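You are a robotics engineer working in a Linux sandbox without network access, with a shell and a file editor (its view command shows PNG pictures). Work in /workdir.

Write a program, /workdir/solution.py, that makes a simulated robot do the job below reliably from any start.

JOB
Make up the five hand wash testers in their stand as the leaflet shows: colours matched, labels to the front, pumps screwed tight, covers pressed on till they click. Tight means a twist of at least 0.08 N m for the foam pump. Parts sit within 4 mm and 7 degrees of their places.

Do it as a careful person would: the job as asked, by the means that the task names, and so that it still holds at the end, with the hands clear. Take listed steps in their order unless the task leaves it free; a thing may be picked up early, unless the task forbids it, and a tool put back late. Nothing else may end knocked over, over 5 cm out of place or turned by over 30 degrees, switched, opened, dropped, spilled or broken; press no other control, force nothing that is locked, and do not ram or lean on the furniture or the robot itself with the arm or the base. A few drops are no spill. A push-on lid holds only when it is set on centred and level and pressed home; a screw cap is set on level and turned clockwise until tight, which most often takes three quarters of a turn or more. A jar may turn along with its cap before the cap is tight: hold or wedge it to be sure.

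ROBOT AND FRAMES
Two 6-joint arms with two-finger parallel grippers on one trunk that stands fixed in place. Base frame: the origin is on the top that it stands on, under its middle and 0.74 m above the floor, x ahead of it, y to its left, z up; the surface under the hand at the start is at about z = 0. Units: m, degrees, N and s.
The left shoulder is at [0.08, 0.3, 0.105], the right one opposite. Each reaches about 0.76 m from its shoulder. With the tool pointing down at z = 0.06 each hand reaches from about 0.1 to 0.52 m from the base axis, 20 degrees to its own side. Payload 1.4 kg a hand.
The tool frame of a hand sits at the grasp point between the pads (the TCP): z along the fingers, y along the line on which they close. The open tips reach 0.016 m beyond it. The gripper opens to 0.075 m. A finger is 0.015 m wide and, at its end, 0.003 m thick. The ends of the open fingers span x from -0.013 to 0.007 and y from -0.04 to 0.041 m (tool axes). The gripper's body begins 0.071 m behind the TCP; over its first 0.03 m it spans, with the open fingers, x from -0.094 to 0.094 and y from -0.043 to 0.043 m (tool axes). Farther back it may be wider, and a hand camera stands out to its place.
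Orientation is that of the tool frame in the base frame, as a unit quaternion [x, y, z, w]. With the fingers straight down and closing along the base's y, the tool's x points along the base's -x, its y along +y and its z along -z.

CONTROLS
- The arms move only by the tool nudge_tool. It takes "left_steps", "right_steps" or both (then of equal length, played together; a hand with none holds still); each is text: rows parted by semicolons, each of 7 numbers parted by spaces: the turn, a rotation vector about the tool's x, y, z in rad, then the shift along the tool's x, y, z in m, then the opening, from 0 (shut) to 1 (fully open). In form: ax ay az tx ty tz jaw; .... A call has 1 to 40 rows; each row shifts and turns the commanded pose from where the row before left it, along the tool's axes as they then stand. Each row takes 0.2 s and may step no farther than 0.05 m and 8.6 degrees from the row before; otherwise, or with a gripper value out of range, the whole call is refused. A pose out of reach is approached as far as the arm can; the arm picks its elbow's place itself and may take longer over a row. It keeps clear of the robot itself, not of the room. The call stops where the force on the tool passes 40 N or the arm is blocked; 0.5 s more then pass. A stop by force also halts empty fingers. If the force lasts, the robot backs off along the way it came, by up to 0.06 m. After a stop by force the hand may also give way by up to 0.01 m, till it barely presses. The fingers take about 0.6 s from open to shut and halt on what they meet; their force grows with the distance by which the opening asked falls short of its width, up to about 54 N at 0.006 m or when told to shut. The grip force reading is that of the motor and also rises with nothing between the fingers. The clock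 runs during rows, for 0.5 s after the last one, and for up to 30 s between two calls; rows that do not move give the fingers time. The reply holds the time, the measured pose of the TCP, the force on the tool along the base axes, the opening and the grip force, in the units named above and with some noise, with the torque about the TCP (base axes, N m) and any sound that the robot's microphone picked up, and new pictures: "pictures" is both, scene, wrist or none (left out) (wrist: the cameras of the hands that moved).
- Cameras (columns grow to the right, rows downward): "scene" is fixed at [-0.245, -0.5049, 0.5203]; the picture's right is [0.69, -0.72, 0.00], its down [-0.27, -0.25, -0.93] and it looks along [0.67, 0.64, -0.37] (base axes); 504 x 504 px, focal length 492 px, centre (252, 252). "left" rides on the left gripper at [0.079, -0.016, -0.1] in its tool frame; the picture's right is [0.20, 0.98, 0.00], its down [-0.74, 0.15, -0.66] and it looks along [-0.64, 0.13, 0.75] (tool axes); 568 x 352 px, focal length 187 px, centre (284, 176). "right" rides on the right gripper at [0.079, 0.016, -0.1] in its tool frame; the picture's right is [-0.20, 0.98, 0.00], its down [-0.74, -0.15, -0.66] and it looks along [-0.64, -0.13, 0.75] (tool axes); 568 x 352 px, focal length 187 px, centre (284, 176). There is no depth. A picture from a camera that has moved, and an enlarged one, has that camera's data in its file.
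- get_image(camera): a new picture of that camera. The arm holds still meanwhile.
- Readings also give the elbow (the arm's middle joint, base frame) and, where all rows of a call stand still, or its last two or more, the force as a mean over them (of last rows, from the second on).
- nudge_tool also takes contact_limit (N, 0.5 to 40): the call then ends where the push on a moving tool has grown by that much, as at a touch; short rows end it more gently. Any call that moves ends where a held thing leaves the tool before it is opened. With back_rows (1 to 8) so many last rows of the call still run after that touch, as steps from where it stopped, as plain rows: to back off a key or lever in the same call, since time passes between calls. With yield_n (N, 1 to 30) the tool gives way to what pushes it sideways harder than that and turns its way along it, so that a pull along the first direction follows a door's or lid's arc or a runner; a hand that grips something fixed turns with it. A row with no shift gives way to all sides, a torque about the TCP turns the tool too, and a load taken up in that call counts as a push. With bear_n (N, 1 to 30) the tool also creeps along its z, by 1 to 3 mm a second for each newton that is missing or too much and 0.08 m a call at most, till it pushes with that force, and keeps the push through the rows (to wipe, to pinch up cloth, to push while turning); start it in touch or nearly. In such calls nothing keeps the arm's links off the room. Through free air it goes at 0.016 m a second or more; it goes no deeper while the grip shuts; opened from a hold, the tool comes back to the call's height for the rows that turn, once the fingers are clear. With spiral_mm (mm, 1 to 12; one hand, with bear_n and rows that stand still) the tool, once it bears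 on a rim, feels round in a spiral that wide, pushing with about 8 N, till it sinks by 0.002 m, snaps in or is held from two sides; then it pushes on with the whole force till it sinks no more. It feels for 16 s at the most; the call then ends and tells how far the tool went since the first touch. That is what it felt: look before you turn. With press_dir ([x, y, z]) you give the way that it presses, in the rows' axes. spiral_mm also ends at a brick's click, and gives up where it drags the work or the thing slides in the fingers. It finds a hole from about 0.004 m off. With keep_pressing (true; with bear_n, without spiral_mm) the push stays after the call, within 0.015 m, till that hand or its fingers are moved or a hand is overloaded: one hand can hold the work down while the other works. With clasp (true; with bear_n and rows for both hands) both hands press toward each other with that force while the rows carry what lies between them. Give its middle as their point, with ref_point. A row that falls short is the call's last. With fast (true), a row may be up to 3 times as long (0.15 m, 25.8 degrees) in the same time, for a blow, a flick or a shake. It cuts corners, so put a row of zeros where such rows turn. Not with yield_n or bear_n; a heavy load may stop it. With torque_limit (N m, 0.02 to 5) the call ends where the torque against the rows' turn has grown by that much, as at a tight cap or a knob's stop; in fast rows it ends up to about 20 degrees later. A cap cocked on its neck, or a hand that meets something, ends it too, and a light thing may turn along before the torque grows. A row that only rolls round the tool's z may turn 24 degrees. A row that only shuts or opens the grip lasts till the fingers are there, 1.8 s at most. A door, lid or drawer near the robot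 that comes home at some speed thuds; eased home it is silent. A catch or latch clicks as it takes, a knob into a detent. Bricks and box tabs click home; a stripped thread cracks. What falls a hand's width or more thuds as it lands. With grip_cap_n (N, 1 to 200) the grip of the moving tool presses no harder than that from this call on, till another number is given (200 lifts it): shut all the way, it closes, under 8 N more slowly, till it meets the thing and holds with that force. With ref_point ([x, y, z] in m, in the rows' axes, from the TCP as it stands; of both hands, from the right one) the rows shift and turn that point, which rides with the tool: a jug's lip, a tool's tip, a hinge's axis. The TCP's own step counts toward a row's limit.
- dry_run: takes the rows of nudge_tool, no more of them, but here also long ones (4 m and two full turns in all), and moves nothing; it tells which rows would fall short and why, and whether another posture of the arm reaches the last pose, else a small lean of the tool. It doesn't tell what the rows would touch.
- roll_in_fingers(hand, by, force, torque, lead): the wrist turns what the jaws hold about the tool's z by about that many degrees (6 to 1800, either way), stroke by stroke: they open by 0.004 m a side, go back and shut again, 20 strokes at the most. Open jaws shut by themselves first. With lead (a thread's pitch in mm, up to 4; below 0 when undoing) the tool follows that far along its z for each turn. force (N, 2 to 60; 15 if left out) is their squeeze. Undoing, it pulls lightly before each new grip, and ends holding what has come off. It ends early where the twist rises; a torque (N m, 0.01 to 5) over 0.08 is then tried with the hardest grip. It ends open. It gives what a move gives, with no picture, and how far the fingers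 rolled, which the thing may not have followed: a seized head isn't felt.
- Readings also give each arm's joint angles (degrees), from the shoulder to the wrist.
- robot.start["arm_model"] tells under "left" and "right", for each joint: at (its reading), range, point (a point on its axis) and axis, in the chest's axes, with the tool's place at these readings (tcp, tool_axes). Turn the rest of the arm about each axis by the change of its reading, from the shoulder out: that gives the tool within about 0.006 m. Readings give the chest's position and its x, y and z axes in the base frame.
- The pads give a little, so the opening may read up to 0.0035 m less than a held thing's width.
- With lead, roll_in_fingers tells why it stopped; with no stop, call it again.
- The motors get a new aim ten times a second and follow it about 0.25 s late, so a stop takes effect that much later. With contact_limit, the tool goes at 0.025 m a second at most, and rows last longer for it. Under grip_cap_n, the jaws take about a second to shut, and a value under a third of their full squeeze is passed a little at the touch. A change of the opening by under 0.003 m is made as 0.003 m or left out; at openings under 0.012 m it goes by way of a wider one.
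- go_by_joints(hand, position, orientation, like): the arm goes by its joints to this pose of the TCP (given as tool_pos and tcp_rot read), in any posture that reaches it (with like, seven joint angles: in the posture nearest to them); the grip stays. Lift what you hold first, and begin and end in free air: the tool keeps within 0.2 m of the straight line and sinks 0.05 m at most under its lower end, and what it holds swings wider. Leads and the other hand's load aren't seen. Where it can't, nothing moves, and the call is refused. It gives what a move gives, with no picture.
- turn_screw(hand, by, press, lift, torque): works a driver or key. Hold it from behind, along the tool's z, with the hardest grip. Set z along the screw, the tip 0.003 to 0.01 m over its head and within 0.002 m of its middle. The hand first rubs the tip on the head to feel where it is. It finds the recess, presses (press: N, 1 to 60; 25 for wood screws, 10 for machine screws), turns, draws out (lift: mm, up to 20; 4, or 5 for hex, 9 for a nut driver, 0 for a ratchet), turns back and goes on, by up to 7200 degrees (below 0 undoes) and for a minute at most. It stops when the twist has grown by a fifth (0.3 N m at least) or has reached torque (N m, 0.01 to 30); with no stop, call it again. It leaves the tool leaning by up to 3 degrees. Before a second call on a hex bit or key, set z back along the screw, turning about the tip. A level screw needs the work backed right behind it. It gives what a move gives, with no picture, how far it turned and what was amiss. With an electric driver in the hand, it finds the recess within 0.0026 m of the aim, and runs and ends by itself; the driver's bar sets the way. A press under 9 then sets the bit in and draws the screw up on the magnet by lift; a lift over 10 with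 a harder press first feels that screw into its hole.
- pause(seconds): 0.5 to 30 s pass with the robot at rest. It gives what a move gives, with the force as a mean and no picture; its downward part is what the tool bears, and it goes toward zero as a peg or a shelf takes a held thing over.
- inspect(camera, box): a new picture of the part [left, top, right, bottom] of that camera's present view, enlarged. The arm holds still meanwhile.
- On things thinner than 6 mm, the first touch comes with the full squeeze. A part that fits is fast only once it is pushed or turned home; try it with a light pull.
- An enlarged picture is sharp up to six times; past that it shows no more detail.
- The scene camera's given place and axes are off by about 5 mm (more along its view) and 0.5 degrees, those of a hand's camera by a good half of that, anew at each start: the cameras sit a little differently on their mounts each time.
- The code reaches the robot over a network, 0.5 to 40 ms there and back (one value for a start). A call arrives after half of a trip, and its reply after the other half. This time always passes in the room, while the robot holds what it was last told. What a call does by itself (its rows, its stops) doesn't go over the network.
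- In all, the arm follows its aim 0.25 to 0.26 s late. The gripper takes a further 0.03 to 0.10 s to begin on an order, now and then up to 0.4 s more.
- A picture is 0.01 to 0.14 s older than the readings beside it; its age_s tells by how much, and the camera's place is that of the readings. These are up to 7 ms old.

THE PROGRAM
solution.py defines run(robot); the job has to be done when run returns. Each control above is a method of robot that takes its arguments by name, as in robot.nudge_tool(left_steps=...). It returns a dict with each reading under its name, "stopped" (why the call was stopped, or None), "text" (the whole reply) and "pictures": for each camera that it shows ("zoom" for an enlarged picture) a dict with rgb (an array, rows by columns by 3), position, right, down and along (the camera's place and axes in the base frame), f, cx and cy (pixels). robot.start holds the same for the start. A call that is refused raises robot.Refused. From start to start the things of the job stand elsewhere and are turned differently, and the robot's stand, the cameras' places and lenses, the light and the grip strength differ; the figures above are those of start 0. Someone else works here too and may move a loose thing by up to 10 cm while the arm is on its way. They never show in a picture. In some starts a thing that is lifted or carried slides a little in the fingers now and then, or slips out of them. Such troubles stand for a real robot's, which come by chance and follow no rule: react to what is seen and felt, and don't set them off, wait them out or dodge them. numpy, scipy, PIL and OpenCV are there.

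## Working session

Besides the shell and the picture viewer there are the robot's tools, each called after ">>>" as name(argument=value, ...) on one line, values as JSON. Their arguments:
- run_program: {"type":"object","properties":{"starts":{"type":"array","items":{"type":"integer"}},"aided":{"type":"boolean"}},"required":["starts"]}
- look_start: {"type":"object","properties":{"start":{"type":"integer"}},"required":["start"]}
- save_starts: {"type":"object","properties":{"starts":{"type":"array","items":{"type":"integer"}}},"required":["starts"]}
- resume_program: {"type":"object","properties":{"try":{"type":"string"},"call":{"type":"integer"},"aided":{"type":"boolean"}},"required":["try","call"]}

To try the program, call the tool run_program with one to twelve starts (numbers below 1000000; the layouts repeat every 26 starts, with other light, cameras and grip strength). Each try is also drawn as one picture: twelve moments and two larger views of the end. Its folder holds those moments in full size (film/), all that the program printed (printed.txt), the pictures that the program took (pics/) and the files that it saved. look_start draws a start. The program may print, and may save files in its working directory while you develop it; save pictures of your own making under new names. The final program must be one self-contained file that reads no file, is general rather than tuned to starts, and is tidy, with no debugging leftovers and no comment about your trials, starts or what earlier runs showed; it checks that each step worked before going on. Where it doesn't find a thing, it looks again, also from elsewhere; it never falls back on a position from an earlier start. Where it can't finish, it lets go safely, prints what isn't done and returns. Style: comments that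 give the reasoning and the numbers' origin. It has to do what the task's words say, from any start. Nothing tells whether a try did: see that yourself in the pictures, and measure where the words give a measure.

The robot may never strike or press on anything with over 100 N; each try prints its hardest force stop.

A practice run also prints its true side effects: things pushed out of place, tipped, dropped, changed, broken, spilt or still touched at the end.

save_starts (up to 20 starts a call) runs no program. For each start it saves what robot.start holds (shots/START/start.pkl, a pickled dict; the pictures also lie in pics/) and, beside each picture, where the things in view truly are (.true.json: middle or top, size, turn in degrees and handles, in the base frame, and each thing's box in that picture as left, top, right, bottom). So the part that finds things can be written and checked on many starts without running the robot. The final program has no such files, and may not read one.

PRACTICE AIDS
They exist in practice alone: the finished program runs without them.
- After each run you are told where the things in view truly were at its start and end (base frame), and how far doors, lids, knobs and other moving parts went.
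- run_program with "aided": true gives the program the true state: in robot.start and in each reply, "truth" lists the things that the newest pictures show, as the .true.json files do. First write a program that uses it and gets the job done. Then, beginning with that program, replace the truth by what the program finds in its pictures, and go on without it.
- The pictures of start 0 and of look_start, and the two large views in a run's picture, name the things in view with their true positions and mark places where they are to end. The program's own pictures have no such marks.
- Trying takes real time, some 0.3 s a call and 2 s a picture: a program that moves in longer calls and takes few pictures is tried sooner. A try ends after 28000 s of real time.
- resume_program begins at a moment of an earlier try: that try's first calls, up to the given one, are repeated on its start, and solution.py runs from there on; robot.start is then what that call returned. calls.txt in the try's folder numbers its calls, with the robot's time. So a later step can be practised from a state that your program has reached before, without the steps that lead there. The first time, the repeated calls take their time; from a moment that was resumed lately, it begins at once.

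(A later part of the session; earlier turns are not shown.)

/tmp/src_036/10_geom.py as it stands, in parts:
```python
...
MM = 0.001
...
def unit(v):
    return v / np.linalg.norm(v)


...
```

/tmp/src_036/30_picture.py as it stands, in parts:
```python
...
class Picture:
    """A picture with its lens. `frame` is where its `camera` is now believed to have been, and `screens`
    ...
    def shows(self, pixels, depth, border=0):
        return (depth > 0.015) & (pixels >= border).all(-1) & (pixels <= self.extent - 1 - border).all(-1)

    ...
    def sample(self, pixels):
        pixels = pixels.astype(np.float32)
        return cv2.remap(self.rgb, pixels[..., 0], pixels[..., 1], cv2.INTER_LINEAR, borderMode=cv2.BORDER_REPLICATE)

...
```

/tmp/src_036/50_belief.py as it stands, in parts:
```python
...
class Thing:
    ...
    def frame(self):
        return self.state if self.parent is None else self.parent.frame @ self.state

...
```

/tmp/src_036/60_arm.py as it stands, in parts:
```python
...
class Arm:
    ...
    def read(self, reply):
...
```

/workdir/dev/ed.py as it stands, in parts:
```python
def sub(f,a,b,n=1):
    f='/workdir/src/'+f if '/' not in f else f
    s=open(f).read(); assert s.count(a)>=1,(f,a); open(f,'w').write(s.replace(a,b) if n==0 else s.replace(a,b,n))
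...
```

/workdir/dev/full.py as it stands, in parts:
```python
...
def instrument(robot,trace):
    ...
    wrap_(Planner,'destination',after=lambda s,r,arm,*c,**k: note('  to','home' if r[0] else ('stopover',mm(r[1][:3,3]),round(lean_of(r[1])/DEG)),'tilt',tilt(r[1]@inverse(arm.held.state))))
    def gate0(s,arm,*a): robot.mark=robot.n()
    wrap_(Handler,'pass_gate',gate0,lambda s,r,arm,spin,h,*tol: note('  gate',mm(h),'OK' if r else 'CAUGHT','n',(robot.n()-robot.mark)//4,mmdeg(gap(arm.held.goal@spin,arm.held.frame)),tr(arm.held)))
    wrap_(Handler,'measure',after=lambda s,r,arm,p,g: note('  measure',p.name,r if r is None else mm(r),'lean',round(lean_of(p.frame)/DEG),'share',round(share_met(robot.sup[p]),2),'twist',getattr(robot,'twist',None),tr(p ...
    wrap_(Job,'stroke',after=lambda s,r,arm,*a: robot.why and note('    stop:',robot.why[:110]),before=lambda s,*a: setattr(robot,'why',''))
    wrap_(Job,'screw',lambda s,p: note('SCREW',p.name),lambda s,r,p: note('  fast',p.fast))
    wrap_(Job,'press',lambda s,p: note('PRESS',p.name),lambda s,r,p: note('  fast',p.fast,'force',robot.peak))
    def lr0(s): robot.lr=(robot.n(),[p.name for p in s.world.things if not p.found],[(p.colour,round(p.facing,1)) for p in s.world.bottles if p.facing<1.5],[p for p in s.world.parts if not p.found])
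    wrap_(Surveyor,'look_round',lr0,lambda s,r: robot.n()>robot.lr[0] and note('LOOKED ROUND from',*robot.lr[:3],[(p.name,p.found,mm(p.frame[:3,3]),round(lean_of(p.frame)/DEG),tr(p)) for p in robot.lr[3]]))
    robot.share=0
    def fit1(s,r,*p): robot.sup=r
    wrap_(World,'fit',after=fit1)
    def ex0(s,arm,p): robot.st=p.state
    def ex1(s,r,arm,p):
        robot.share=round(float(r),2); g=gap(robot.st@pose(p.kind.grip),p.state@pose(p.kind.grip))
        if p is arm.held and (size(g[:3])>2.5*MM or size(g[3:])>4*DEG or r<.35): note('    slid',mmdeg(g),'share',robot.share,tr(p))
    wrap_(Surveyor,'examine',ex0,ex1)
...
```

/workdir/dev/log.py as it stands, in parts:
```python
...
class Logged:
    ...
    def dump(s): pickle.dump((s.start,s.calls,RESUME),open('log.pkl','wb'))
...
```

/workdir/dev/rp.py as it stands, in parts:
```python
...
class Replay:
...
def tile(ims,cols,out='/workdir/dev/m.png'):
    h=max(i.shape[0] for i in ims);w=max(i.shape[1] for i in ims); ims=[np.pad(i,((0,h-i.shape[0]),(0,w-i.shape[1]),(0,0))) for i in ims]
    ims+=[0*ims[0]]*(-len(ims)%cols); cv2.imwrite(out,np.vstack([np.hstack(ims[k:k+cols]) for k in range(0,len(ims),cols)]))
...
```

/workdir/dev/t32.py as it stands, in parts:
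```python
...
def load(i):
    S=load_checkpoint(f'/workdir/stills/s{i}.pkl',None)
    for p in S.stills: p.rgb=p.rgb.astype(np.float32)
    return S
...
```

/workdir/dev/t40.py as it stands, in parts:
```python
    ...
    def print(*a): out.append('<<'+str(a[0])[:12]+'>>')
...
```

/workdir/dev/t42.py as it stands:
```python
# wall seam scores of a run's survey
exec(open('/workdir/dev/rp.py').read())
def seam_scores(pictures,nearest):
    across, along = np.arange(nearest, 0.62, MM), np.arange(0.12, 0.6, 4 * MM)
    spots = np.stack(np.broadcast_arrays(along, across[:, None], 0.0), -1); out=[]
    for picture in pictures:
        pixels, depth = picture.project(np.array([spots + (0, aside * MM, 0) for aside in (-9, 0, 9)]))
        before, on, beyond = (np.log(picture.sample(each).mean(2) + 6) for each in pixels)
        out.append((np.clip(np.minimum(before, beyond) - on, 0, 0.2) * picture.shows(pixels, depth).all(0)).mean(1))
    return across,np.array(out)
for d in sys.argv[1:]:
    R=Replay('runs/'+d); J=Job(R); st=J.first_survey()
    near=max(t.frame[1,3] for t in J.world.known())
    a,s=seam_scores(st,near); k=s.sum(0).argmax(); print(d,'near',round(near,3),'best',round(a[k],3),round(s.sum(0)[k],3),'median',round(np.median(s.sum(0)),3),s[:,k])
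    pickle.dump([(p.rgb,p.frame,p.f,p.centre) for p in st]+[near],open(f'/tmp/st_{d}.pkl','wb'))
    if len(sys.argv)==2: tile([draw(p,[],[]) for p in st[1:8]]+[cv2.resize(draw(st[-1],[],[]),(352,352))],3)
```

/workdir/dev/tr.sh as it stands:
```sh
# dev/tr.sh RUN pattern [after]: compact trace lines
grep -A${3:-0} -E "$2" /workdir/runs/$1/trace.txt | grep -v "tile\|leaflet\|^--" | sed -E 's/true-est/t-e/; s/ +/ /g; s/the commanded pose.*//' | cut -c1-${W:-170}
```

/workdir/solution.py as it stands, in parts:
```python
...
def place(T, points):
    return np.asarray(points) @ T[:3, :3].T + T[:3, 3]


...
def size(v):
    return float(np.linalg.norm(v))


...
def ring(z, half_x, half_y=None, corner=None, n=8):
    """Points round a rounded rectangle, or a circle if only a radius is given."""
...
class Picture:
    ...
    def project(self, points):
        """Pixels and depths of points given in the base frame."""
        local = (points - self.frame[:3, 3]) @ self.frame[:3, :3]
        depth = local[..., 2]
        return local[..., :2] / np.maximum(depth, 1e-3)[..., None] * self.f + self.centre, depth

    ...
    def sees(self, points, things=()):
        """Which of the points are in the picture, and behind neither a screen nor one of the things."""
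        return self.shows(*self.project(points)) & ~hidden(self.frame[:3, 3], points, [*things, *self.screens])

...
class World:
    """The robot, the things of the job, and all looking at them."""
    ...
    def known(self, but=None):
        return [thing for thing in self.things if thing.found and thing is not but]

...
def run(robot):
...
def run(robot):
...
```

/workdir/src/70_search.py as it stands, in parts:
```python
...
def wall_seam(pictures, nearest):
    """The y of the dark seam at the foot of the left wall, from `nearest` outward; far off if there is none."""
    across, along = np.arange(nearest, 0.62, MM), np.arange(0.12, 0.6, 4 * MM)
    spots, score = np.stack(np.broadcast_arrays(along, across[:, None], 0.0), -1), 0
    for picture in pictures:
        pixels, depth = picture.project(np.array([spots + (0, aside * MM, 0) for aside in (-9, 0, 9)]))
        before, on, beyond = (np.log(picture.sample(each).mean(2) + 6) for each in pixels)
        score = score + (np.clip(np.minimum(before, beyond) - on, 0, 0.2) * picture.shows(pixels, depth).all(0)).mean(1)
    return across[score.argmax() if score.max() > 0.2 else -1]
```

View /workdir/dev/m.png

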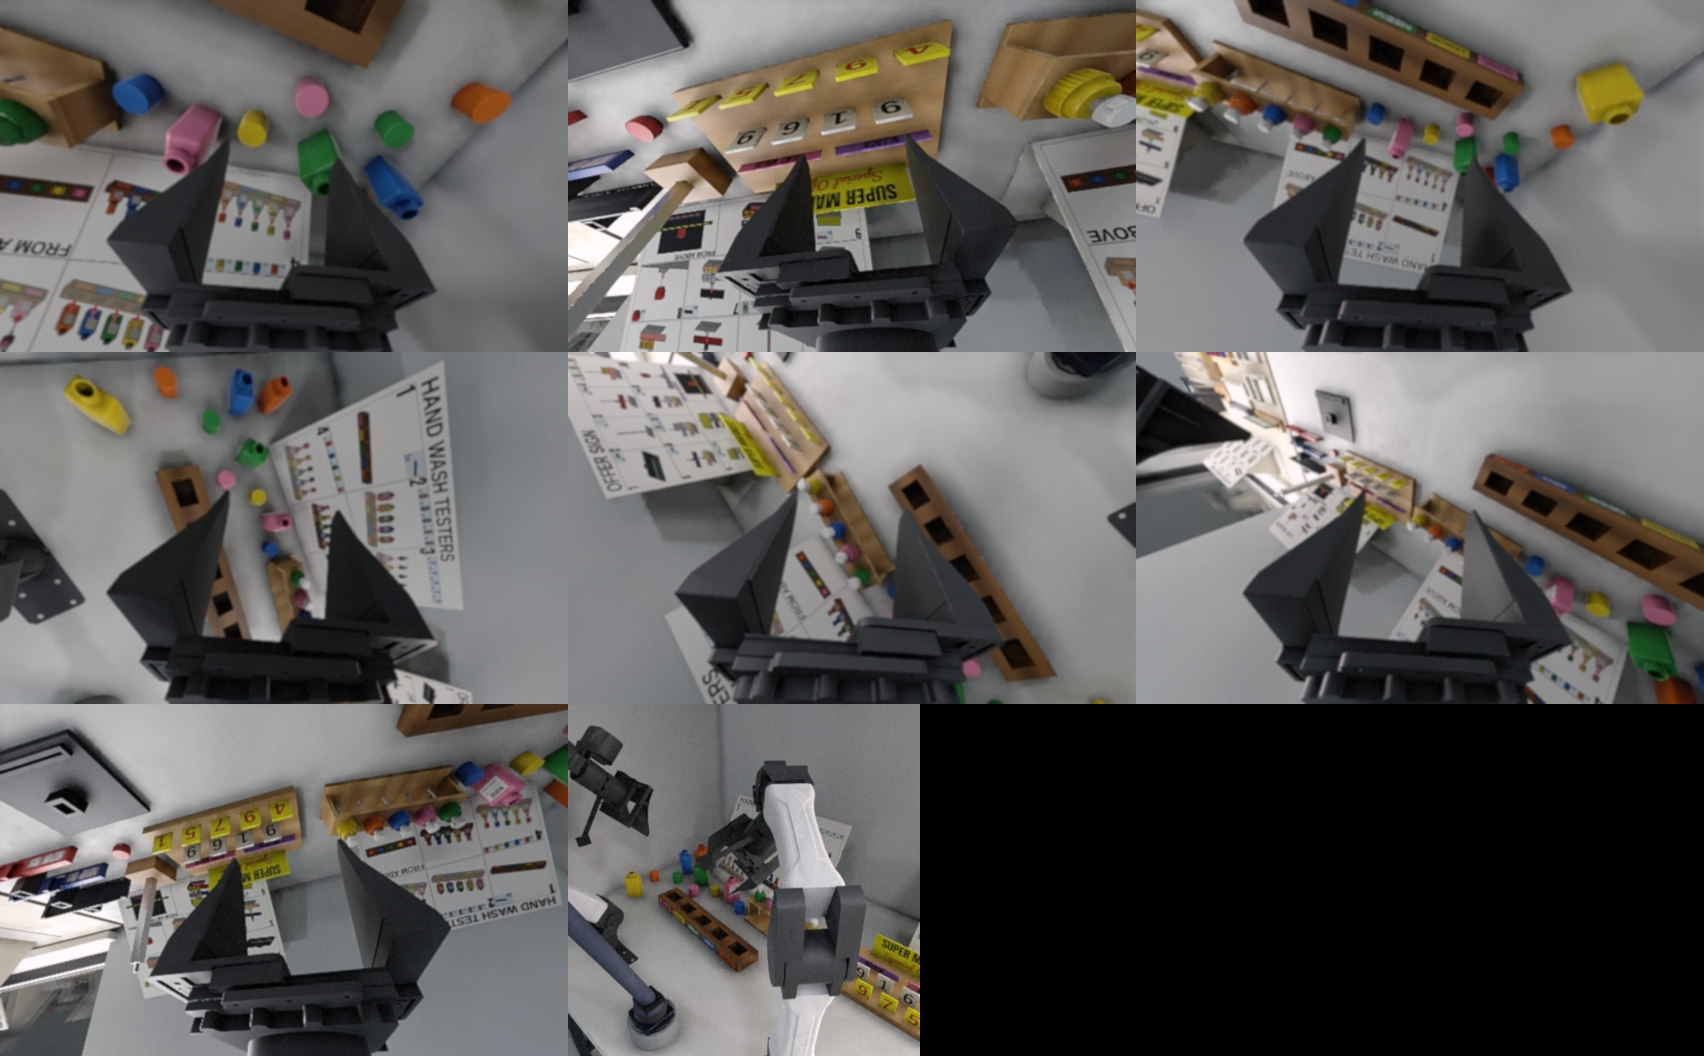

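```bash
cd /workdir && nproc; ls -d runs/026* runs/028* runs/032* runs/036* runs/037* | sed 's/runs\///' | xargs -P $(nproc) -I{} sh -c 'timeout 500 python3 dev/t42.py {} {} 2>&1 | grep near | head -1' | cut -c1-70
```

```text
2
Still running in the background as job /tmp/bash_jobs.1000/4b89bab4ae9d (pid 9916).
```

```bash
cat /tmp/bash_jobs.1000/4b89bab4ae9d/stdout; ls /tmp/st_*; ps aux | grep t42 | head -5
```

```text
2
/tmp/st_032_start44.pkl
/tmp/st_032_start52.pkl
/tmp/st_032_start57.pkl
/tmp/st_032_start58.pkl
/tmp/st_032_start61.pkl
/tmp/st_032_start64.pkl
/tmp/st_032_start65.pkl
/tmp/st_032_start66.pkl
/tmp/st_036_start79.pkl
/tmp/st_036_start80.pkl
/tmp/st_036_start81.pkl
/tmp/st_036_start82.pkl
/tmp/st_036_start85.pkl
/tmp/st_036_start86.pkl
/tmp/st_036_start88.pkl
/tmp/st_036_start89.pkl
/tmp/st_036_start91.pkl
/tmp/st_037_start104.pkl
agent     9921  0.0  0.0   3660  2412 ?        S    09:51   0:00 xargs -P 2 -I{} sh -c timeout 500 python3 dev/t42.py {} {} 2>&1 | grep near | head -1
agent    10098  0.0  0.1   5260  4112 ?        S    10:00   0:00 sh -c timeout 500 python3 dev/t42.py 036_start89 036_start89 2>&1 | grep near | head -1
agent    10099  0.0  0.0   7696  3220 ?        S    10:00   0:00 timeout 500 python3 dev/t42.py 036_start89 036_start89
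agent    10103  0.0  0.1   5260  4212 ?        S    10:00   0:00 sh -c timeout 500 python3 dev/t42.py 036_start91 036_start91 2>&1 | grep near | head -1
```

```bash
sleep 200; cat /tmp/bash_jobs.1000/4b89bab4ae9d/stdout; ls /tmp/st_* | wc -l
```

```text
2
032_start52 near 0.492 best 0.542 0.443 median 0.028 [0.03 0.07 0.   0
032_start44 near 0.473 best 0.542 0.368 median 0.04 [0.03 0.05 0.   0.
032_start57 near 0.497 best 0.545 0.387 median 0.03 [0.04 0.07 0.   0.
032_start58 near 0.417 best 0.442 0.545 median 0.026 [0.03 0.07 0.   0
032_start61 near 0.38 best 0.444 0.674 median 0.024 [0.03 0.07 0.   0.
032_start64 near 0.389 best 0.442 0.744 median 0.011 [0.05 0.08 0.   0
032_start65 near 0.413 best 0.443 0.541 median 0.032 [0.04 0.06 0.   0
032_start66 near 0.382 best 0.442 0.727 median 0.024 [0.07 0.1  0.   0
036_start79 near 0.387 best 0.441 0.758 median 0.023 [0.02 0.1  0.   0
036_start80 near 0.367 best 0.443 0.759 median 0.017 [0.05 0.09 0.   0
036_start81 near 0.38 best 0.444 0.678 median 0.031 [0.05 0.08 0.   0.
036_start82 near 0.384 best 0.442 0.809 median 0.01 [0.13 0.09 0.   0.
036_start85 near 0.435 best 0.491 0.59 median 0.016 [0.06 0.1  0.   0.
036_start86 near 0.383 best 0.442 0.609 median 0.023 [0.03 0.09 0.   0
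036_start88 near 0.37 best 0.445 0.751 median 0.028 [0.06 0.08 0.   0.
036_start91 near 0.413 best 0.443 0.66 median 0.023 [0.05 0.07 0.   0.
036_start89 near 0.447 best 0.491 0.606 median 0.023 [0.09 0.09 0.   0
037_start104 near 0.493 best 0.542 0.197 median 0.03 [0.02 0.04 0.   0
036_start93 near 0.461 best 0.546 0.672 median 0.017 [0.06 0.12 0.   0
037_start114 near 0.37 best 0.446 0.765 median 0.027 [0.07 0.08 0.   0
037_start107 near 0.375 best 0.441 0.691 median 0.031 [0.03 0.09 0.   
037_start116 near 0.385 best 0.44 0.797 median 0.017 [0.07 0.08 0.   0
22
```

```bash
cd /workdir && cat dev/ed.py; python3 - <<'EOF'
exec(open('dev/ed.py').read())
sub('70_search','''from `nearest` outward; far off if there is none."""''','''from `nearest` outward; close by if none shows."""''')
sub('70_search','''    return across[score.argmax() if score.max() > 0.2 else -1]''','''    # Shade and grain alone score about 0.03, a seam 0.2 and more.
    return across[score.argmax()] if score.max() > 0.08 else nearest + 0.05''')
EOF
for r in 107 114 116; do echo == $r; W=230 bash dev/tr.sh 037_start$r "LOOKED|!!|TAKE|held" | sed -E 's/ facing [0-9.]+//; s/LOOKED ROUND from/LR/' | cut -c1-200; done
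```

```text
def sub(f,a,b,n=1):
    f='/workdir/src/'+f if '/' not in f else f
    s=open(f).read(); assert s.count(a)>=1,(f,a); open(f,'w').write(s.replace(a,b) if n==0 else s.replace(a,b,n))
def cut(f,a,b,new):
    f='/workdir/src/'+f if '/' not in f else f
    s=open(f).read(); i=s.index(a); j=s.index(b,i+1) if b else len(s); open(f,'w').write(s[:i]+new+s[j:])
== 107
 42s c31 TAKE pink cover left cost 0.1 w 31 tilt 10 lean 0 [336.3, 224.3, -0.1] t-e [2.7, 2.7, 0.0] z0.017 yaw108.0 tilt0
 85s c47 held 29.5 share 0.83 0.9 -0.1 -0.7 / 0.5 -1.1 -0.1 t-e [2.5, 2.9, 0.9] z0.036 yaw107.0 tilt0
 90s c53 LR 50 ['pink cover'] [] [('pink cover', True, [338.4, 222.7, -0.0], 0, 't-e [2.6, 3.3, -0.1] z0.017 yaw107.0 tilt0')]
 90s c53 TAKE yellow cover left cost 0.0 w 31 tilt 0 lean 0 [314.8, 117.5, -0.2] t-e [2.2, 3.5, 0.1] z0.017 yaw86.0 tilt0
 112s c71 held 30.1 share 0.69 0.1 0.3 -0.7 / -0.3 0.3 0.6 t-e [2.7, 3.3, 0.8] z0.038 yaw87.0 tilt1
 117s c77 LR 74 ['yellow cover'] [] [('yellow cover', True, [397.2, 40.2, 15.5], 90, 't-e [2.1, 2.8, 0.5] z0.016 yaw-177.0 tilt90')]
 117s c77 TAKE green cover left cost 0.0 w 31 tilt 0 lean 0 [267.5, 269.0, -0.0] t-e [2.4, 3.1, -0.1] z0.017 yaw85.0 tilt0
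 132s c93 held 29.9 share 0.54 -1.1 0.2 0.3 / -0.9 0.9 -1.6 t-e [3.2, 3.3, 0.1] z0.036 yaw85.0 tilt0
 144s c102 LR 96 ['green cover'] [] [('green cover', True, [283.0, 262.3, 15.5], 90, 't-e [2.6, 3.0, 0.5] z0.016 yaw56.0 tilt90')]
 144s c102 TAKE blue cover left cost 0.0 w 31 tilt 0 lean 0 [271.0, -15.1, -0.1] t-e [2.0, 3.2, 0.0] z0.017 yaw125.0 tilt0
 166s c119 held 30.8 share 0.72 -0.3 0.2 -1.4 / 0.1 -0.8 -0.9 t-e [1.7, 3.9, -0.0] z0.034 yaw125.0 tilt0
 181s c130 LR 122 ['blue cover'] [] [('blue cover', True, [246.3, -284.4, 15.5], 90, 't-e [-0.4, 4.7, 0.5] z0.016 yaw91.0 tilt90')]
 181s c130 TAKE orange cover left cost 0.0 w 31 tilt 0 lean 0 [282.5, 329.8, -0.4] t-e [3.4, 3.2, 0.3] z0.017 yaw76.0 tilt0
 200s c149 held 29.9 share 0.84 0.5 0.1 -1.1 / 0.3 -1.1 2.3 t-e [2.9, 2.5, -0.6] z0.036 yaw74.0 tilt0
 206s c155 LR 152 ['orange cover'] [] [('orange cover', True, [204.1, 355.8, 15.5], 90, 't-e [3.3, 2.3, 0.5] z0.016 yaw74.0 tilt90')]
 206s c155 TAKE pink cover left cost 0.2 w 31 tilt 20 lean 0 [338.2, 222.8, -0.3] t-e [10.8, -2.8, 0.2] z0.017 yaw106.0 tilt0
 217s c163 !! take the pink cover is not as it was
 222s c169 LR 163 ['pink cover'] [] [('pink cover', True, [397.8, 213.8, -0.0], 0, 't-e [2.2, 2.2, -0.1] z0.017 yaw106.0 tilt0')]
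 222s c169 TAKE yellow cover left cost 34.1 w 31 tilt 25 lean 90 [396.5, 40.3, 15.5] t-e [2.6, 2.6, 0.5] z0.016 yaw-177.0 tilt90
 241s c190 held 30.1 share 0.72 -1.1 0.1 1.8 / -0.3 -0.0 -1.0 t-e [1.6, 2.2, 0.9] z0.031 yaw-176.0 tilt89
 249s c197 TAKE green cover left cost 2.6 w 31 tilt 10 lean 90 [283.6, 262.6, 15.6] t-e [2.1, 2.9, 0.4] z0.016 yaw56.0 tilt90
 266s c217 held 30.4 share 0.57 1.0 0.2 -0.1 / 0.1 0.2 -0.5 t-e [2.0, 2.4, -0.2] z0.034 yaw55.0 tilt90
 273s c224 TAKE blue cover right cost 13.5 w 31 tilt 0 lean 90 [246.5, -284.8, 15.4] t-e [-0.6, 4.7, 0.6] z0.016 yaw91.0 tilt90
 288s c240 !! take something is in the right hand's way
== 114
 113s c64 LR 31 [] [('green', 0.0), ('orange', np.float32(1.1))] []
 113s c64 TAKE pink cover left cost 0.0 w 31 tilt 0 lean 0 [462.8, 236.9, -0.2] t-e [2.2, -1.8, 0.1] z0.017 yaw94.0 tilt0
 130s c83 held 30.2 share 0.87 -0.4 0.2 0.7 / -0.4 -0.5 2.5 t-e [1.8, -1.7, 1.1] z0.032 yaw94.0 tilt0
 136s c89 LR 86 ['pink cover'] [] [('pink cover', True, [464.5, 236.1, -0.0], 0, 't-e [1.5, -1.1, -0.1] z0.017 yaw94.0 tilt0')]
 136s c89 TAKE yellow cover left cost 0.1 w 31 tilt 10 lean 0 [452.7, 151.0, -0.3] t-e [2.2, -1.0, 0.2] z0.017 yaw79.0 tilt0
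 155s c109 held 30.2 share 0.66 -0.0 0.7 -0.3 / 0.9 1.2 -0.9 t-e [1.6, -1.4, 0.3] z0.031 yaw79.0 tilt1
 161s c115 LR 112 ['yellow cover'] [] [('yellow cover', True, [451.8, 151.9, -0.0], 0, 't-e [2.2, -1.9, -0.1] z0.017 yaw79.0 tilt0')]
 161s c115 TAKE green cover left cost 0.0 w 31 tilt 0 lean 0 [336.5, 325.5, 0.1] t-e [2.5, -2.5, -0.2] z0.017 yaw58.0 tilt0
 178s c131 held 29.9 share 0.62 -0.7 0.1 -0.2 / -0.3 0.6 -1.5 t-e [1.0, -2.3, -0.1] z0.035 yaw58.0 tilt0
 192s c140 LR 134 ['green cover'] [] [('green cover', True, [337.1, 325.7, -0.0], 0, 't-e [1.9, -2.7, -0.1] z0.017 yaw54.0 tilt0')]
 192s c140 TAKE blue cover right cost 0.7 w 31 tilt 20 lean 0 [437.0, 45.0, -0.3] t-e [2.1, -1.1, 0.2] z0.017 yaw12.0 tilt0
 214s c158 held 29.6 share 0.58 0.0 -0.2 -0.1 / -0.2 -0.8 1.0 t-e [1.2, -1.1, 0.2] z0.029 yaw12.0 tilt1
 220s c164 LR 161 ['blue cover'] [] [('blue cover', True, [430.2, 53.5, 15.5], 90, 't-e [2.7, -1.5, 0.5] z0.016 yaw-9.0 tilt90')]
 220s c164 TAKE orange cover left cost 0.0 w 31 tilt 0 lean 0 [278.0, 367.0, 0.4] t-e [2.1, -1.9, -0.5] z0.017 yaw107.0 tilt0
 240s c184 held 29.9 share 0.8 1.1 0.3 0.4 / -0.4 0.4 0.3 t-e [2.0, -2.6, -1.2] z0.035 yaw107.0 tilt1
 245s c190 LR 187 ['orange cover'] [] [('orange cover', True, [275.0, 368.7, 0.0], 0, 't-e [2.0, -2.7, -0.1] z0.017 yaw107.0 tilt0')]
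 245s c190 TAKE pink cover left cost 0.0 w 31 tilt 0 lean 0 [464.4, 236.8, -0.5] t-e [1.6, -1.8, 0.4] z0.017 yaw94.0 tilt0
 259s c206 held 30.0 share 0.9 -0.1 0.3 -0.8 / -0.5 0.0 -1.4 t-e [1.5, -1.9, 0.3] z0.031 yaw94.0 tilt0
 266s c213 TAKE yellow cover left cost 0.1 w 31 tilt 10 lean 0 [451.6, 152.2, -0.3] t-e [2.4, -2.1, 0.2] z0.017 yaw79.0 tilt0
 284s c232 held 30.4 share 0.63 -0.1 0.4 0.5 / 0.3 -1.7 -1.3 t-e [1.5, -2.7, 0.9] z0.032 yaw79.0 tilt0
 291s c239 TAKE green cover left cost 0.0 w 31 tilt 0 lean 0 [337.2, 326.5, 0.0] t-e [1.8, -3.5, -0.1] z0.017 yaw54.0 tilt0
 311s c256 held 30.6 share 0.58 -0.6 0.0 0.2 / -0.7 -1.2 0.9 t-e [1.0, -4.5, 0.5] z0.037 yaw54.0 tilt0
 318s c262 TAKE blue cover left cost 2.2 w 31 tilt 15 lean 90 [431.8, 54.1, 15.6] t-e [2.2, -2.3, 0.4] z0.016 yaw-9.0 tilt90
 321s c267 !! follow_up the rack has been moved
 321s c267 TAKE orange cover left cost 0.0 w 31 tilt 0 lean 0 [275.4, 368.9, 0.3] t-e [1.6, -2.9, -0.4] z0.017 yaw107.0 tilt0
 334s c283 held 30.4 share 0.81 -0.1 0.1 -0.7 / -0.7 0.2 0.7 t-e [1.8, -2.8, -0.7] z0.036 yaw106.0 tilt0
== 116
 43s c31 TAKE pink cover left cost 0.0 w 31 tilt 0 lean 0 [396.8, 219.5, 0.2] t-e [1.3, 3.5, -0.3] z0.017 yaw-23.0 tilt0
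 80s c45 held 30.0 share 0.82 0.6 0.1 -0.5 / -0.6 -0.6 -0.2 t-e [0.5, 3.4, -0.2] z0.035 yaw-23.0 tilt1
 85s c51 LR 48 ['pink cover'] [] [('pink cover', True, [393.7, 221.3, 0.0], 0, 't-e [0.3, 3.7, -0.1] z0.017 yaw-22.0 tilt0')]
 85s c51 TAKE yellow cover left cost 0.0 w 31 tilt 0 lean 0 [444.9, 162.8, 0.1] t-e [1.0, 3.2, -0.2] z0.017 yaw77.0 tilt0
 106s c69 held 29.8 share 0.5 0.2 0.3 -0.3 / 0.4 0.3 0.7 t-e [0.6, 3.0, 0.3] z0.032 yaw78.0 tilt0
 114s c76 LR 73 ['yellow cover'] [] [('yellow cover', True, [414.2, 214.6, 15.5], 90, 't-e [0.9, 3.5, 0.5] z0.016 yaw-127.0 tilt90')]
 114s c76 TAKE green cover left cost 1.1 w 31 tilt 20 lean 0 [506.0, 253.1, -0.5] t-e [1.0, 2.9, 0.4] z0.017 yaw80.0 tilt0
 129s c95 held 30.0 share 0.7 1.1 -0.4 -0.4 / -1.0 0.3 1.1 t-e [1.1, 2.7, 0.4] z0.031 yaw79.0 tilt0
 149s c110 LR 98 ['green cover'] [] [('green cover', True, [518.4, 268.0, 15.5], 90, 't-e [0.7, 1.6, 0.5] z0.016 yaw92.0 tilt90')]
 149s c110 TAKE blue cover left cost 0.0 w 31 tilt 0 lean 0 [396.1, 83.4, 0.1] t-e [0.9, 3.6, -0.2] z0.017 yaw-24.0 tilt0
 168s c126 held 30.0 share 0.91 -0.2 0.2 1.0 / -0.2 0.2 1.0 t-e [2.1, 3.2, -0.5] z0.033 yaw-23.0 tilt1
 173s c132 LR 129 ['blue cover'] [] [('blue cover', True, [371.8, 172.5, -0.0], 0, 't-e [1.2, 2.5, -0.1] z0.017 yaw52.0 tilt180')]
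 173s c132 TAKE orange cover left cost 0.0 w 31 tilt 0 lean 0 [391.5, 278.9, -0.0] t-e [1.5, 3.1, -0.1] z0.017 yaw103.0 tilt0
 189s c151 held 29.4 share 0.81 0.1 0.2 1.3 / -0.5 0.3 0.8 t-e [0.8, 2.3, 0.0] z0.035 yaw101.0 tilt0
 195s c157 LR 154 ['orange cover'] [] [('orange cover', True, [395.7, 279.2, -0.0], 0, 't-e [1.3, 3.8, -0.1] z0.017 yaw101.0 tilt0')]
 195s c157 TAKE pink cover left cost 0.2 w 31 tilt 10 lean 0 [393.0, 221.6, 0.1] t-e [1.0, 3.3, -0.2] z0.017 yaw-22.0 tilt0
 210s c173 held 29.8 share 0.76 0.2 0.3 -0.3 / 0.5 0.5 0.9 t-e [1.3, 2.1, -0.5] z0.034 yaw-23.0 tilt0
 216s c180 TAKE yellow cover left cost 0.9 w 31 tilt 20 lean 90 [414.9, 215.1, 15.7] t-e [0.3, 3.1, 0.4] z0.016 yaw-127.0 tilt90
 234s c201 held 30.2 share 0.61 -1.7 0.2 0.2 / 0.4 0.7 -1.5 t-e [1.3, 2.7, -0.3] z0.031 yaw-129.0 tilt89
 241s c208 TAKE blue cover left cost 0.0 w 31 tilt 0 lean 0 [371.8, 172.1, 0.2] t-e [1.2, 2.8, -0.3] z0.017 yaw52.0 tilt180
 255s c225 held 29.4 share 0.84 -0.8 0.2 0.3 / -0.3 -1.2 -0.3 t-e [1.0, 3.0, -0.2] z0.035 yaw53.0 tilt180
 264s c233 TAKE orange cover left cost 0.0 w 31 tilt 0 lean 0 [396.0, 279.7, -0.2] t-e [1.0, 3.2, 0.1] z0.017 yaw101.0 tilt0
 279s c253 held 29.6 share 0.83 -2.1 -0.0 -0.9 / -1.1 -1.0 0.3 t-e [-0.2, 2.4, -16.6] z0.017 yaw101.0 tilt0Traceback (most recent call last):
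  File "<stdin>", line 2, in <module>
  File "<string>", line 3, in sub
FileNotFoundError: [Errno 2] No such file or directory: '/workdir/src/70_search'
```

```bash
cd /workdir && python3 - <<'EOF'
exec(open('dev/ed.py').read())
sub('70_search.py','''from `nearest` outward; far off if there is none."""''','''from `nearest` outward; close by if none shows."""''')
sub('70_search.py','''    return across[score.argmax() if score.max() > 0.2 else -1]''','''    # Shade and grain alone score about 0.03, a seam 0.2 and more.
    return across[score.argmax()] if score.max() > 0.08 else nearest + 0.05''')
EOF
cat > dev/t43.py <<'EOF'
# crops of covers in all pictures of a cover-drop run, with the true posture; -> /tmp/cov_RUN.pkl
exec(open('/workdir/dev/rp.py').read())
d=sys.argv[1]; exec(open('/workdir/dev/log.py').read()); exec(compile(open(f'runs/{d}/solution.py').read(),'own','exec')); Logged=lambda r:r
R=Replay('runs/'+d); R.dump=R.checkpoint=R.save=lambda *a:None; R.n=lambda:R.k; OUT=[]
_rf=World.read_faces
def rf(s,*ps):
    for p in ps:
        for c in s.covers:
            if not c.found or p.unsure or not R.truth: continue
            m=place(c.frame,c.shape.middle); T=[t for t in R.truth if t['name']=='pump cover']
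            if not T: continue
            t=min(T,key=lambda t:size(t['centre']-m))
            if size(t['centre']-m)>.008: continue
            px,dep=p.project(place(c.frame,c.shape.corners))
            if not p.shows(px,dep).all(): continue
            lo=np.maximum(np.floor(px.min(0)-6).astype(int),0); hi=np.ceil(px.max(0)+7).astype(int)
            ends=np.vstack([ring(0,9,n=3),ring(34.2,9,n=3)]); vis=p.sees(place(c.frame,ends),s.known(c))
            OUT.append(dict(k=R.k,colour=c.colour,frame=c.frame,cam=p.frame,f=p.f,centre=p.centre-lo,rgb=p.rgb[lo[1]:hi[1],lo[0]:hi[0]].astype(np.float16),truth=t,vis=vis,held=c.parent is not None))
    return _rf(s,*ps)
World.read_faces=rf
try: run(R)
except End: pass
pickle.dump(OUT,open(f'/tmp/cov_{d}.pkl','wb')); print(d,len(OUT))
EOF
(for r in 107 116; do python3 dev/t43.py 037_start$r > /tmp/t43_$r.txt 2>&1 & done; wait; tail -n2 /tmp/t43_*.txt)
```

```text
==> /tmp/t43_107.txt <==
cpu 68 wall 69
037_start107 381

==> /tmp/t43_116.txt <==
cpu 52 wall 53
037_start116 538
```

```bash
cd /workdir && (python3 dev/t43.py 037_start114 > /tmp/t43_114.txt 2>&1 &) ; cat > dev/t44.py <<'EOF'
exec(open('/workdir/dev/rp.py').read())
D=[dict(o,run=r) for r in (107,116) for o in pickle.load(open(f'/tmp/cov_037_start{r}.pkl','rb'))]
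sel=[o for o in D if o['truth']['tilt']>45 and o['vis'].mean()>.8 and not o['held']]
print(len(D),len(sel)); sel=sel[::max(1,len(sel)//48)][:48]
ims=[]
for o in sel:
    im=(255*(np.clip(o['rgb'].astype(float),0,255)/255)**.7).astype(np.uint8)[:,:,::-1]; s=150/max(im.shape[:2]); n=max(im.shape[:2])
    im=cv2.resize(im,None,fx=s,fy=s,interpolation=cv2.INTER_CUBIC).copy(); cv2.putText(im,f"{n} t{o['truth']['tilt']}",(2,12),0,.4,(255,255,255)); ims.append(im)
tile(ims,8)
EOF
python3 dev/t44.py
```

```text
919 134
```

View /workdir/dev/m.png

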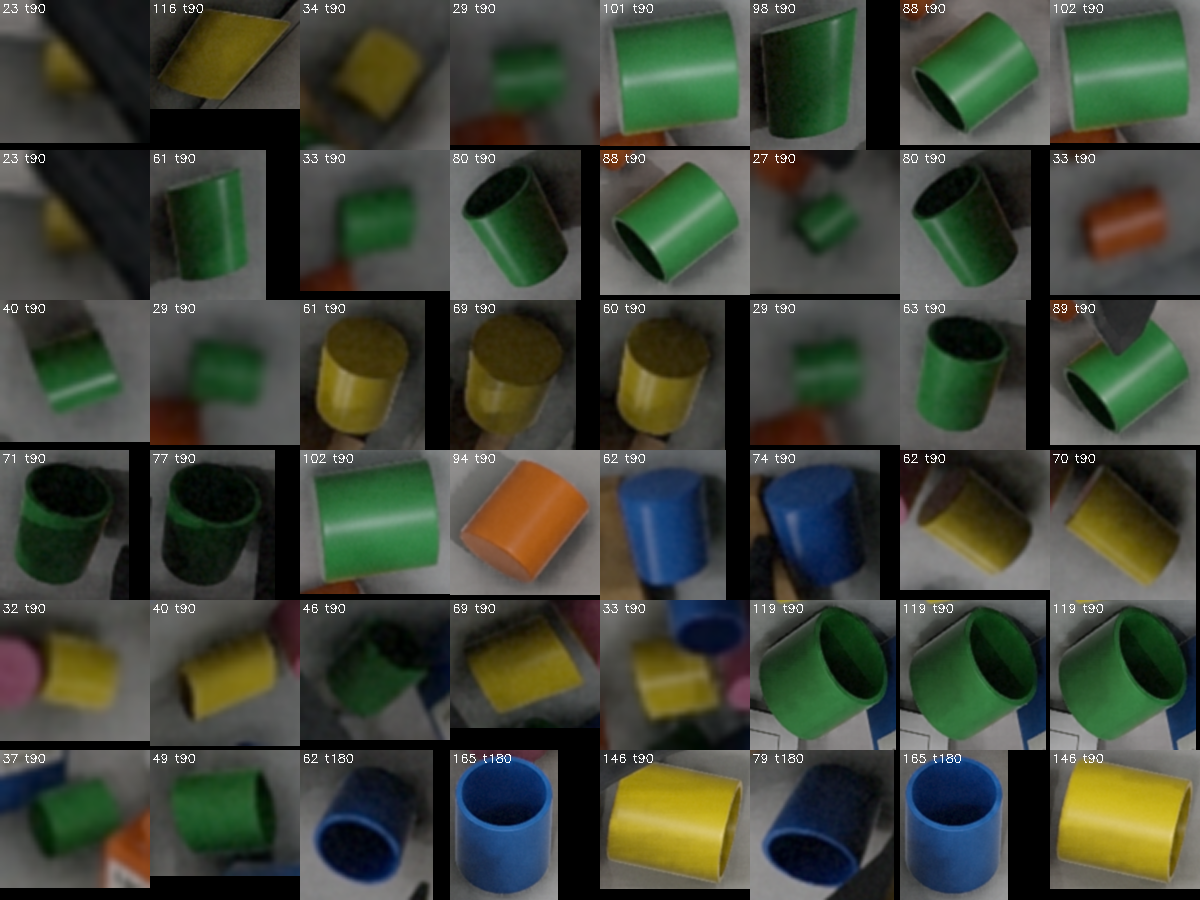

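```bash
cd /workdir && for f in runs/0[23]*/trace.txt; do awk -v f=$(basename $(dirname $f)) '/TAKE/{p=$4" "$5} /left the tool|slipped out/{printf "%s %s %s; ", f, $1, p} /slid /{s++} END{if(s>2) printf "[%s slid %d] ", f, s}' $f; done; echo
cat > dev/t45.py <<'EOF'
exec(open('/workdir/dev/rp.py').read())
D=[dict(o,run=r) for r in (107,114,116) for o in pickle.load(open(f'/tmp/cov_037_start{r}.pkl','rb'))]
def pic(o):
    p=Picture.__new__(Picture); p.rgb=o['rgb'].astype(np.float32); p.frame=o['cam']; p.f=o['f']; p.centre=o['centre']; p.extent=np.array(p.rgb.shape[1::-1]); p.screens=[]; return p
rows=[]
for o in D:
    p=pic(o)
    for end,(z,s) in enumerate(((0,-1),(34.2,1))):
        c=place(o['frame'],(0,0,z*MM)); to=p.frame[:3,3]-c; cos=s*unit(to)@o['frame'][:3,2]
        if cos<.3 or o['vis'][12*end:12*end+12].mean()<.9: continue
        pts=place(o['frame'],np.array([ring(z,r,n=4) for r in (6,10,13,13.7,14.4,15.1)])); px,dep=p.project(pts)
        rgb=p.sample(px); ch=np.log(rgb.max(2)-rgb.min(2)+4); d=ch[2:].max(0)-ch[:2].mean(0)
        rows.append((o['run'],o['colour'],o['truth']['tilt'],end,cos,p.f/dep.mean()*MM,np.percentile(d,25),np.median(d),o['k'],o['held']))
import collections
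G=collections.defaultdict(list)
for r in rows: G[('any','any',0,r[3]) if r[2]<10 else (r[0],r[1],round(r[2]/90)*90,r[3])].append(r)
for k,v in G.items():
    for lo,hi in ((0,.6),(.6,1.2),(1.2,99)):
        a=np.array([r[6:8] for r in v if lo<=r[5]*r[4]<hi])
        if len(a): print(k,'px/mm',lo,'n',len(a),'q25',np.percentile(a[:,0],[0,10,50,90,100]),'med',np.percentile(a[:,1],[0,10,50,90,100]))
EOF
sleep 45; python3 dev/t45.py
```

```text
021_start15 574s blue pump; 023_start22 428s green pump; 023_start22 442s green pump; 023_start22 453s green pump; 023_start22 466s green pump; 023_start22 480s green pump; 023_start22 492s green pump; 023_start22 920s yellow pump; 023_start22 936s yellow pump; [023_start22 slid 37] [025_start1 slid 3] [025_start15 slid 3] [025_start2 slid 4] [025_start4 slid 10] 028_start27 470s blue bottle; [028_start27 slid 23] [028_start30 slid 15] [028_start35 slid 26] 028_start39 158s yellow bottle; [028_start39 slid 6] [028_start40 slid 3] [032_start52 slid 3] [032_start61 slid 3] [032_start66 slid 6] [036_start82 slid 8] 036_start88 165s yellow bottle; 036_start88 933s pink pump; 036_start88 968s pink pump; 036_start89 272s blue bottle; [036_start89 slid 3] [036_start91 slid 4] 
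('any', 'any', 0, 1) px/mm 0 n 483 q25 [-0.62 -0.36 -0.29 -0.18  0.02] med [-0.35 -0.3  -0.23 -0.09  0.09]
('any', 'any', 0, 1) px/mm 0.6 n 174 q25 [-0.59 -0.18 -0.08 -0.03  0.03] med [-0.16 -0.08 -0.02  0.01  0.11]
('any', 'any', 0, 1) px/mm 1.2 n 130 q25 [-0.66 -0.18 -0.03 -0.01  0.08] med [-0.29 -0.05 -0.    0.02  0.45]
(107, 'green', 90, 0) px/mm 0 n 4 q25 [0.16 0.16 0.18 0.21 0.22] med [0.59 0.6  0.66 0.74 0.76]
(107, 'green', 90, 0) px/mm 0.6 n 2 q25 [0.24 0.26 0.35 0.44 0.47] med [0.74 0.74 0.75 0.76 0.76]
(107, 'green', 90, 0) px/mm 1.2 n 1 q25 [0.94 0.94 0.94 0.94 0.94] med [1.26 1.26 1.26 1.26 1.26]
(107, 'yellow', 90, 1) px/mm 0 n 2 q25 [-0.2 -0.2 -0.2 -0.2 -0.2] med [-0.07 -0.07 -0.07 -0.06 -0.06]
(107, 'yellow', 90, 1) px/mm 0.6 n 4 q25 [-0.16 -0.15 -0.14 -0.12 -0.11] med [-0.06 -0.06 -0.03  0.04  0.06]
(107, 'yellow', 90, 1) px/mm 1.2 n 1 q25 [0.12 0.12 0.12 0.12 0.12] med [0.17 0.17 0.17 0.17 0.17]
(114, 'blue', 90, 1) px/mm 0 n 2 q25 [-0.12 -0.09  0.01  0.1   0.13] med [0.16 0.22 0.42 0.63 0.68]
(114, 'blue', 90, 0) px/mm 0 n 2 q25 [-0.04 -0.02  0.03  0.09  0.1 ] med [0.46 0.47 0.51 0.54 0.55]
(116, 'green', 90, 1) px/mm 0 n 10 q25 [-0.22 -0.21 -0.07  0.19  0.24] med [-0.04  0.04  0.22  0.56  0.59]
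(116, 'green', 90, 1) px/mm 0.6 n 9 q25 [-0.11 -0.06  0.03  0.26  0.32] med [0.17 0.21 0.37 0.63 0.69]
(116, 'green', 90, 1) px/mm 1.2 n 7 q25 [0.04 0.07 0.13 0.16 0.18] med [0.21 0.21 0.27 0.39 0.48]
(116, 'blue', 180, 1) px/mm 0 n 5 q25 [-0.1  -0.09  0.02  0.14  0.22] med [0.16 0.17 0.19 0.43 0.52]
(116, 'blue', 180, 1) px/mm 0.6 n 12 q25 [0.42 0.44 0.7  0.87 0.92] med [0.66 0.69 1.24 1.31 1.39]
(116, 'blue', 180, 1) px/mm 1.2 n 18 q25 [0.05 0.22 0.58 0.81 0.85] med [0.19 0.66 0.85 1.13 1.14]
```

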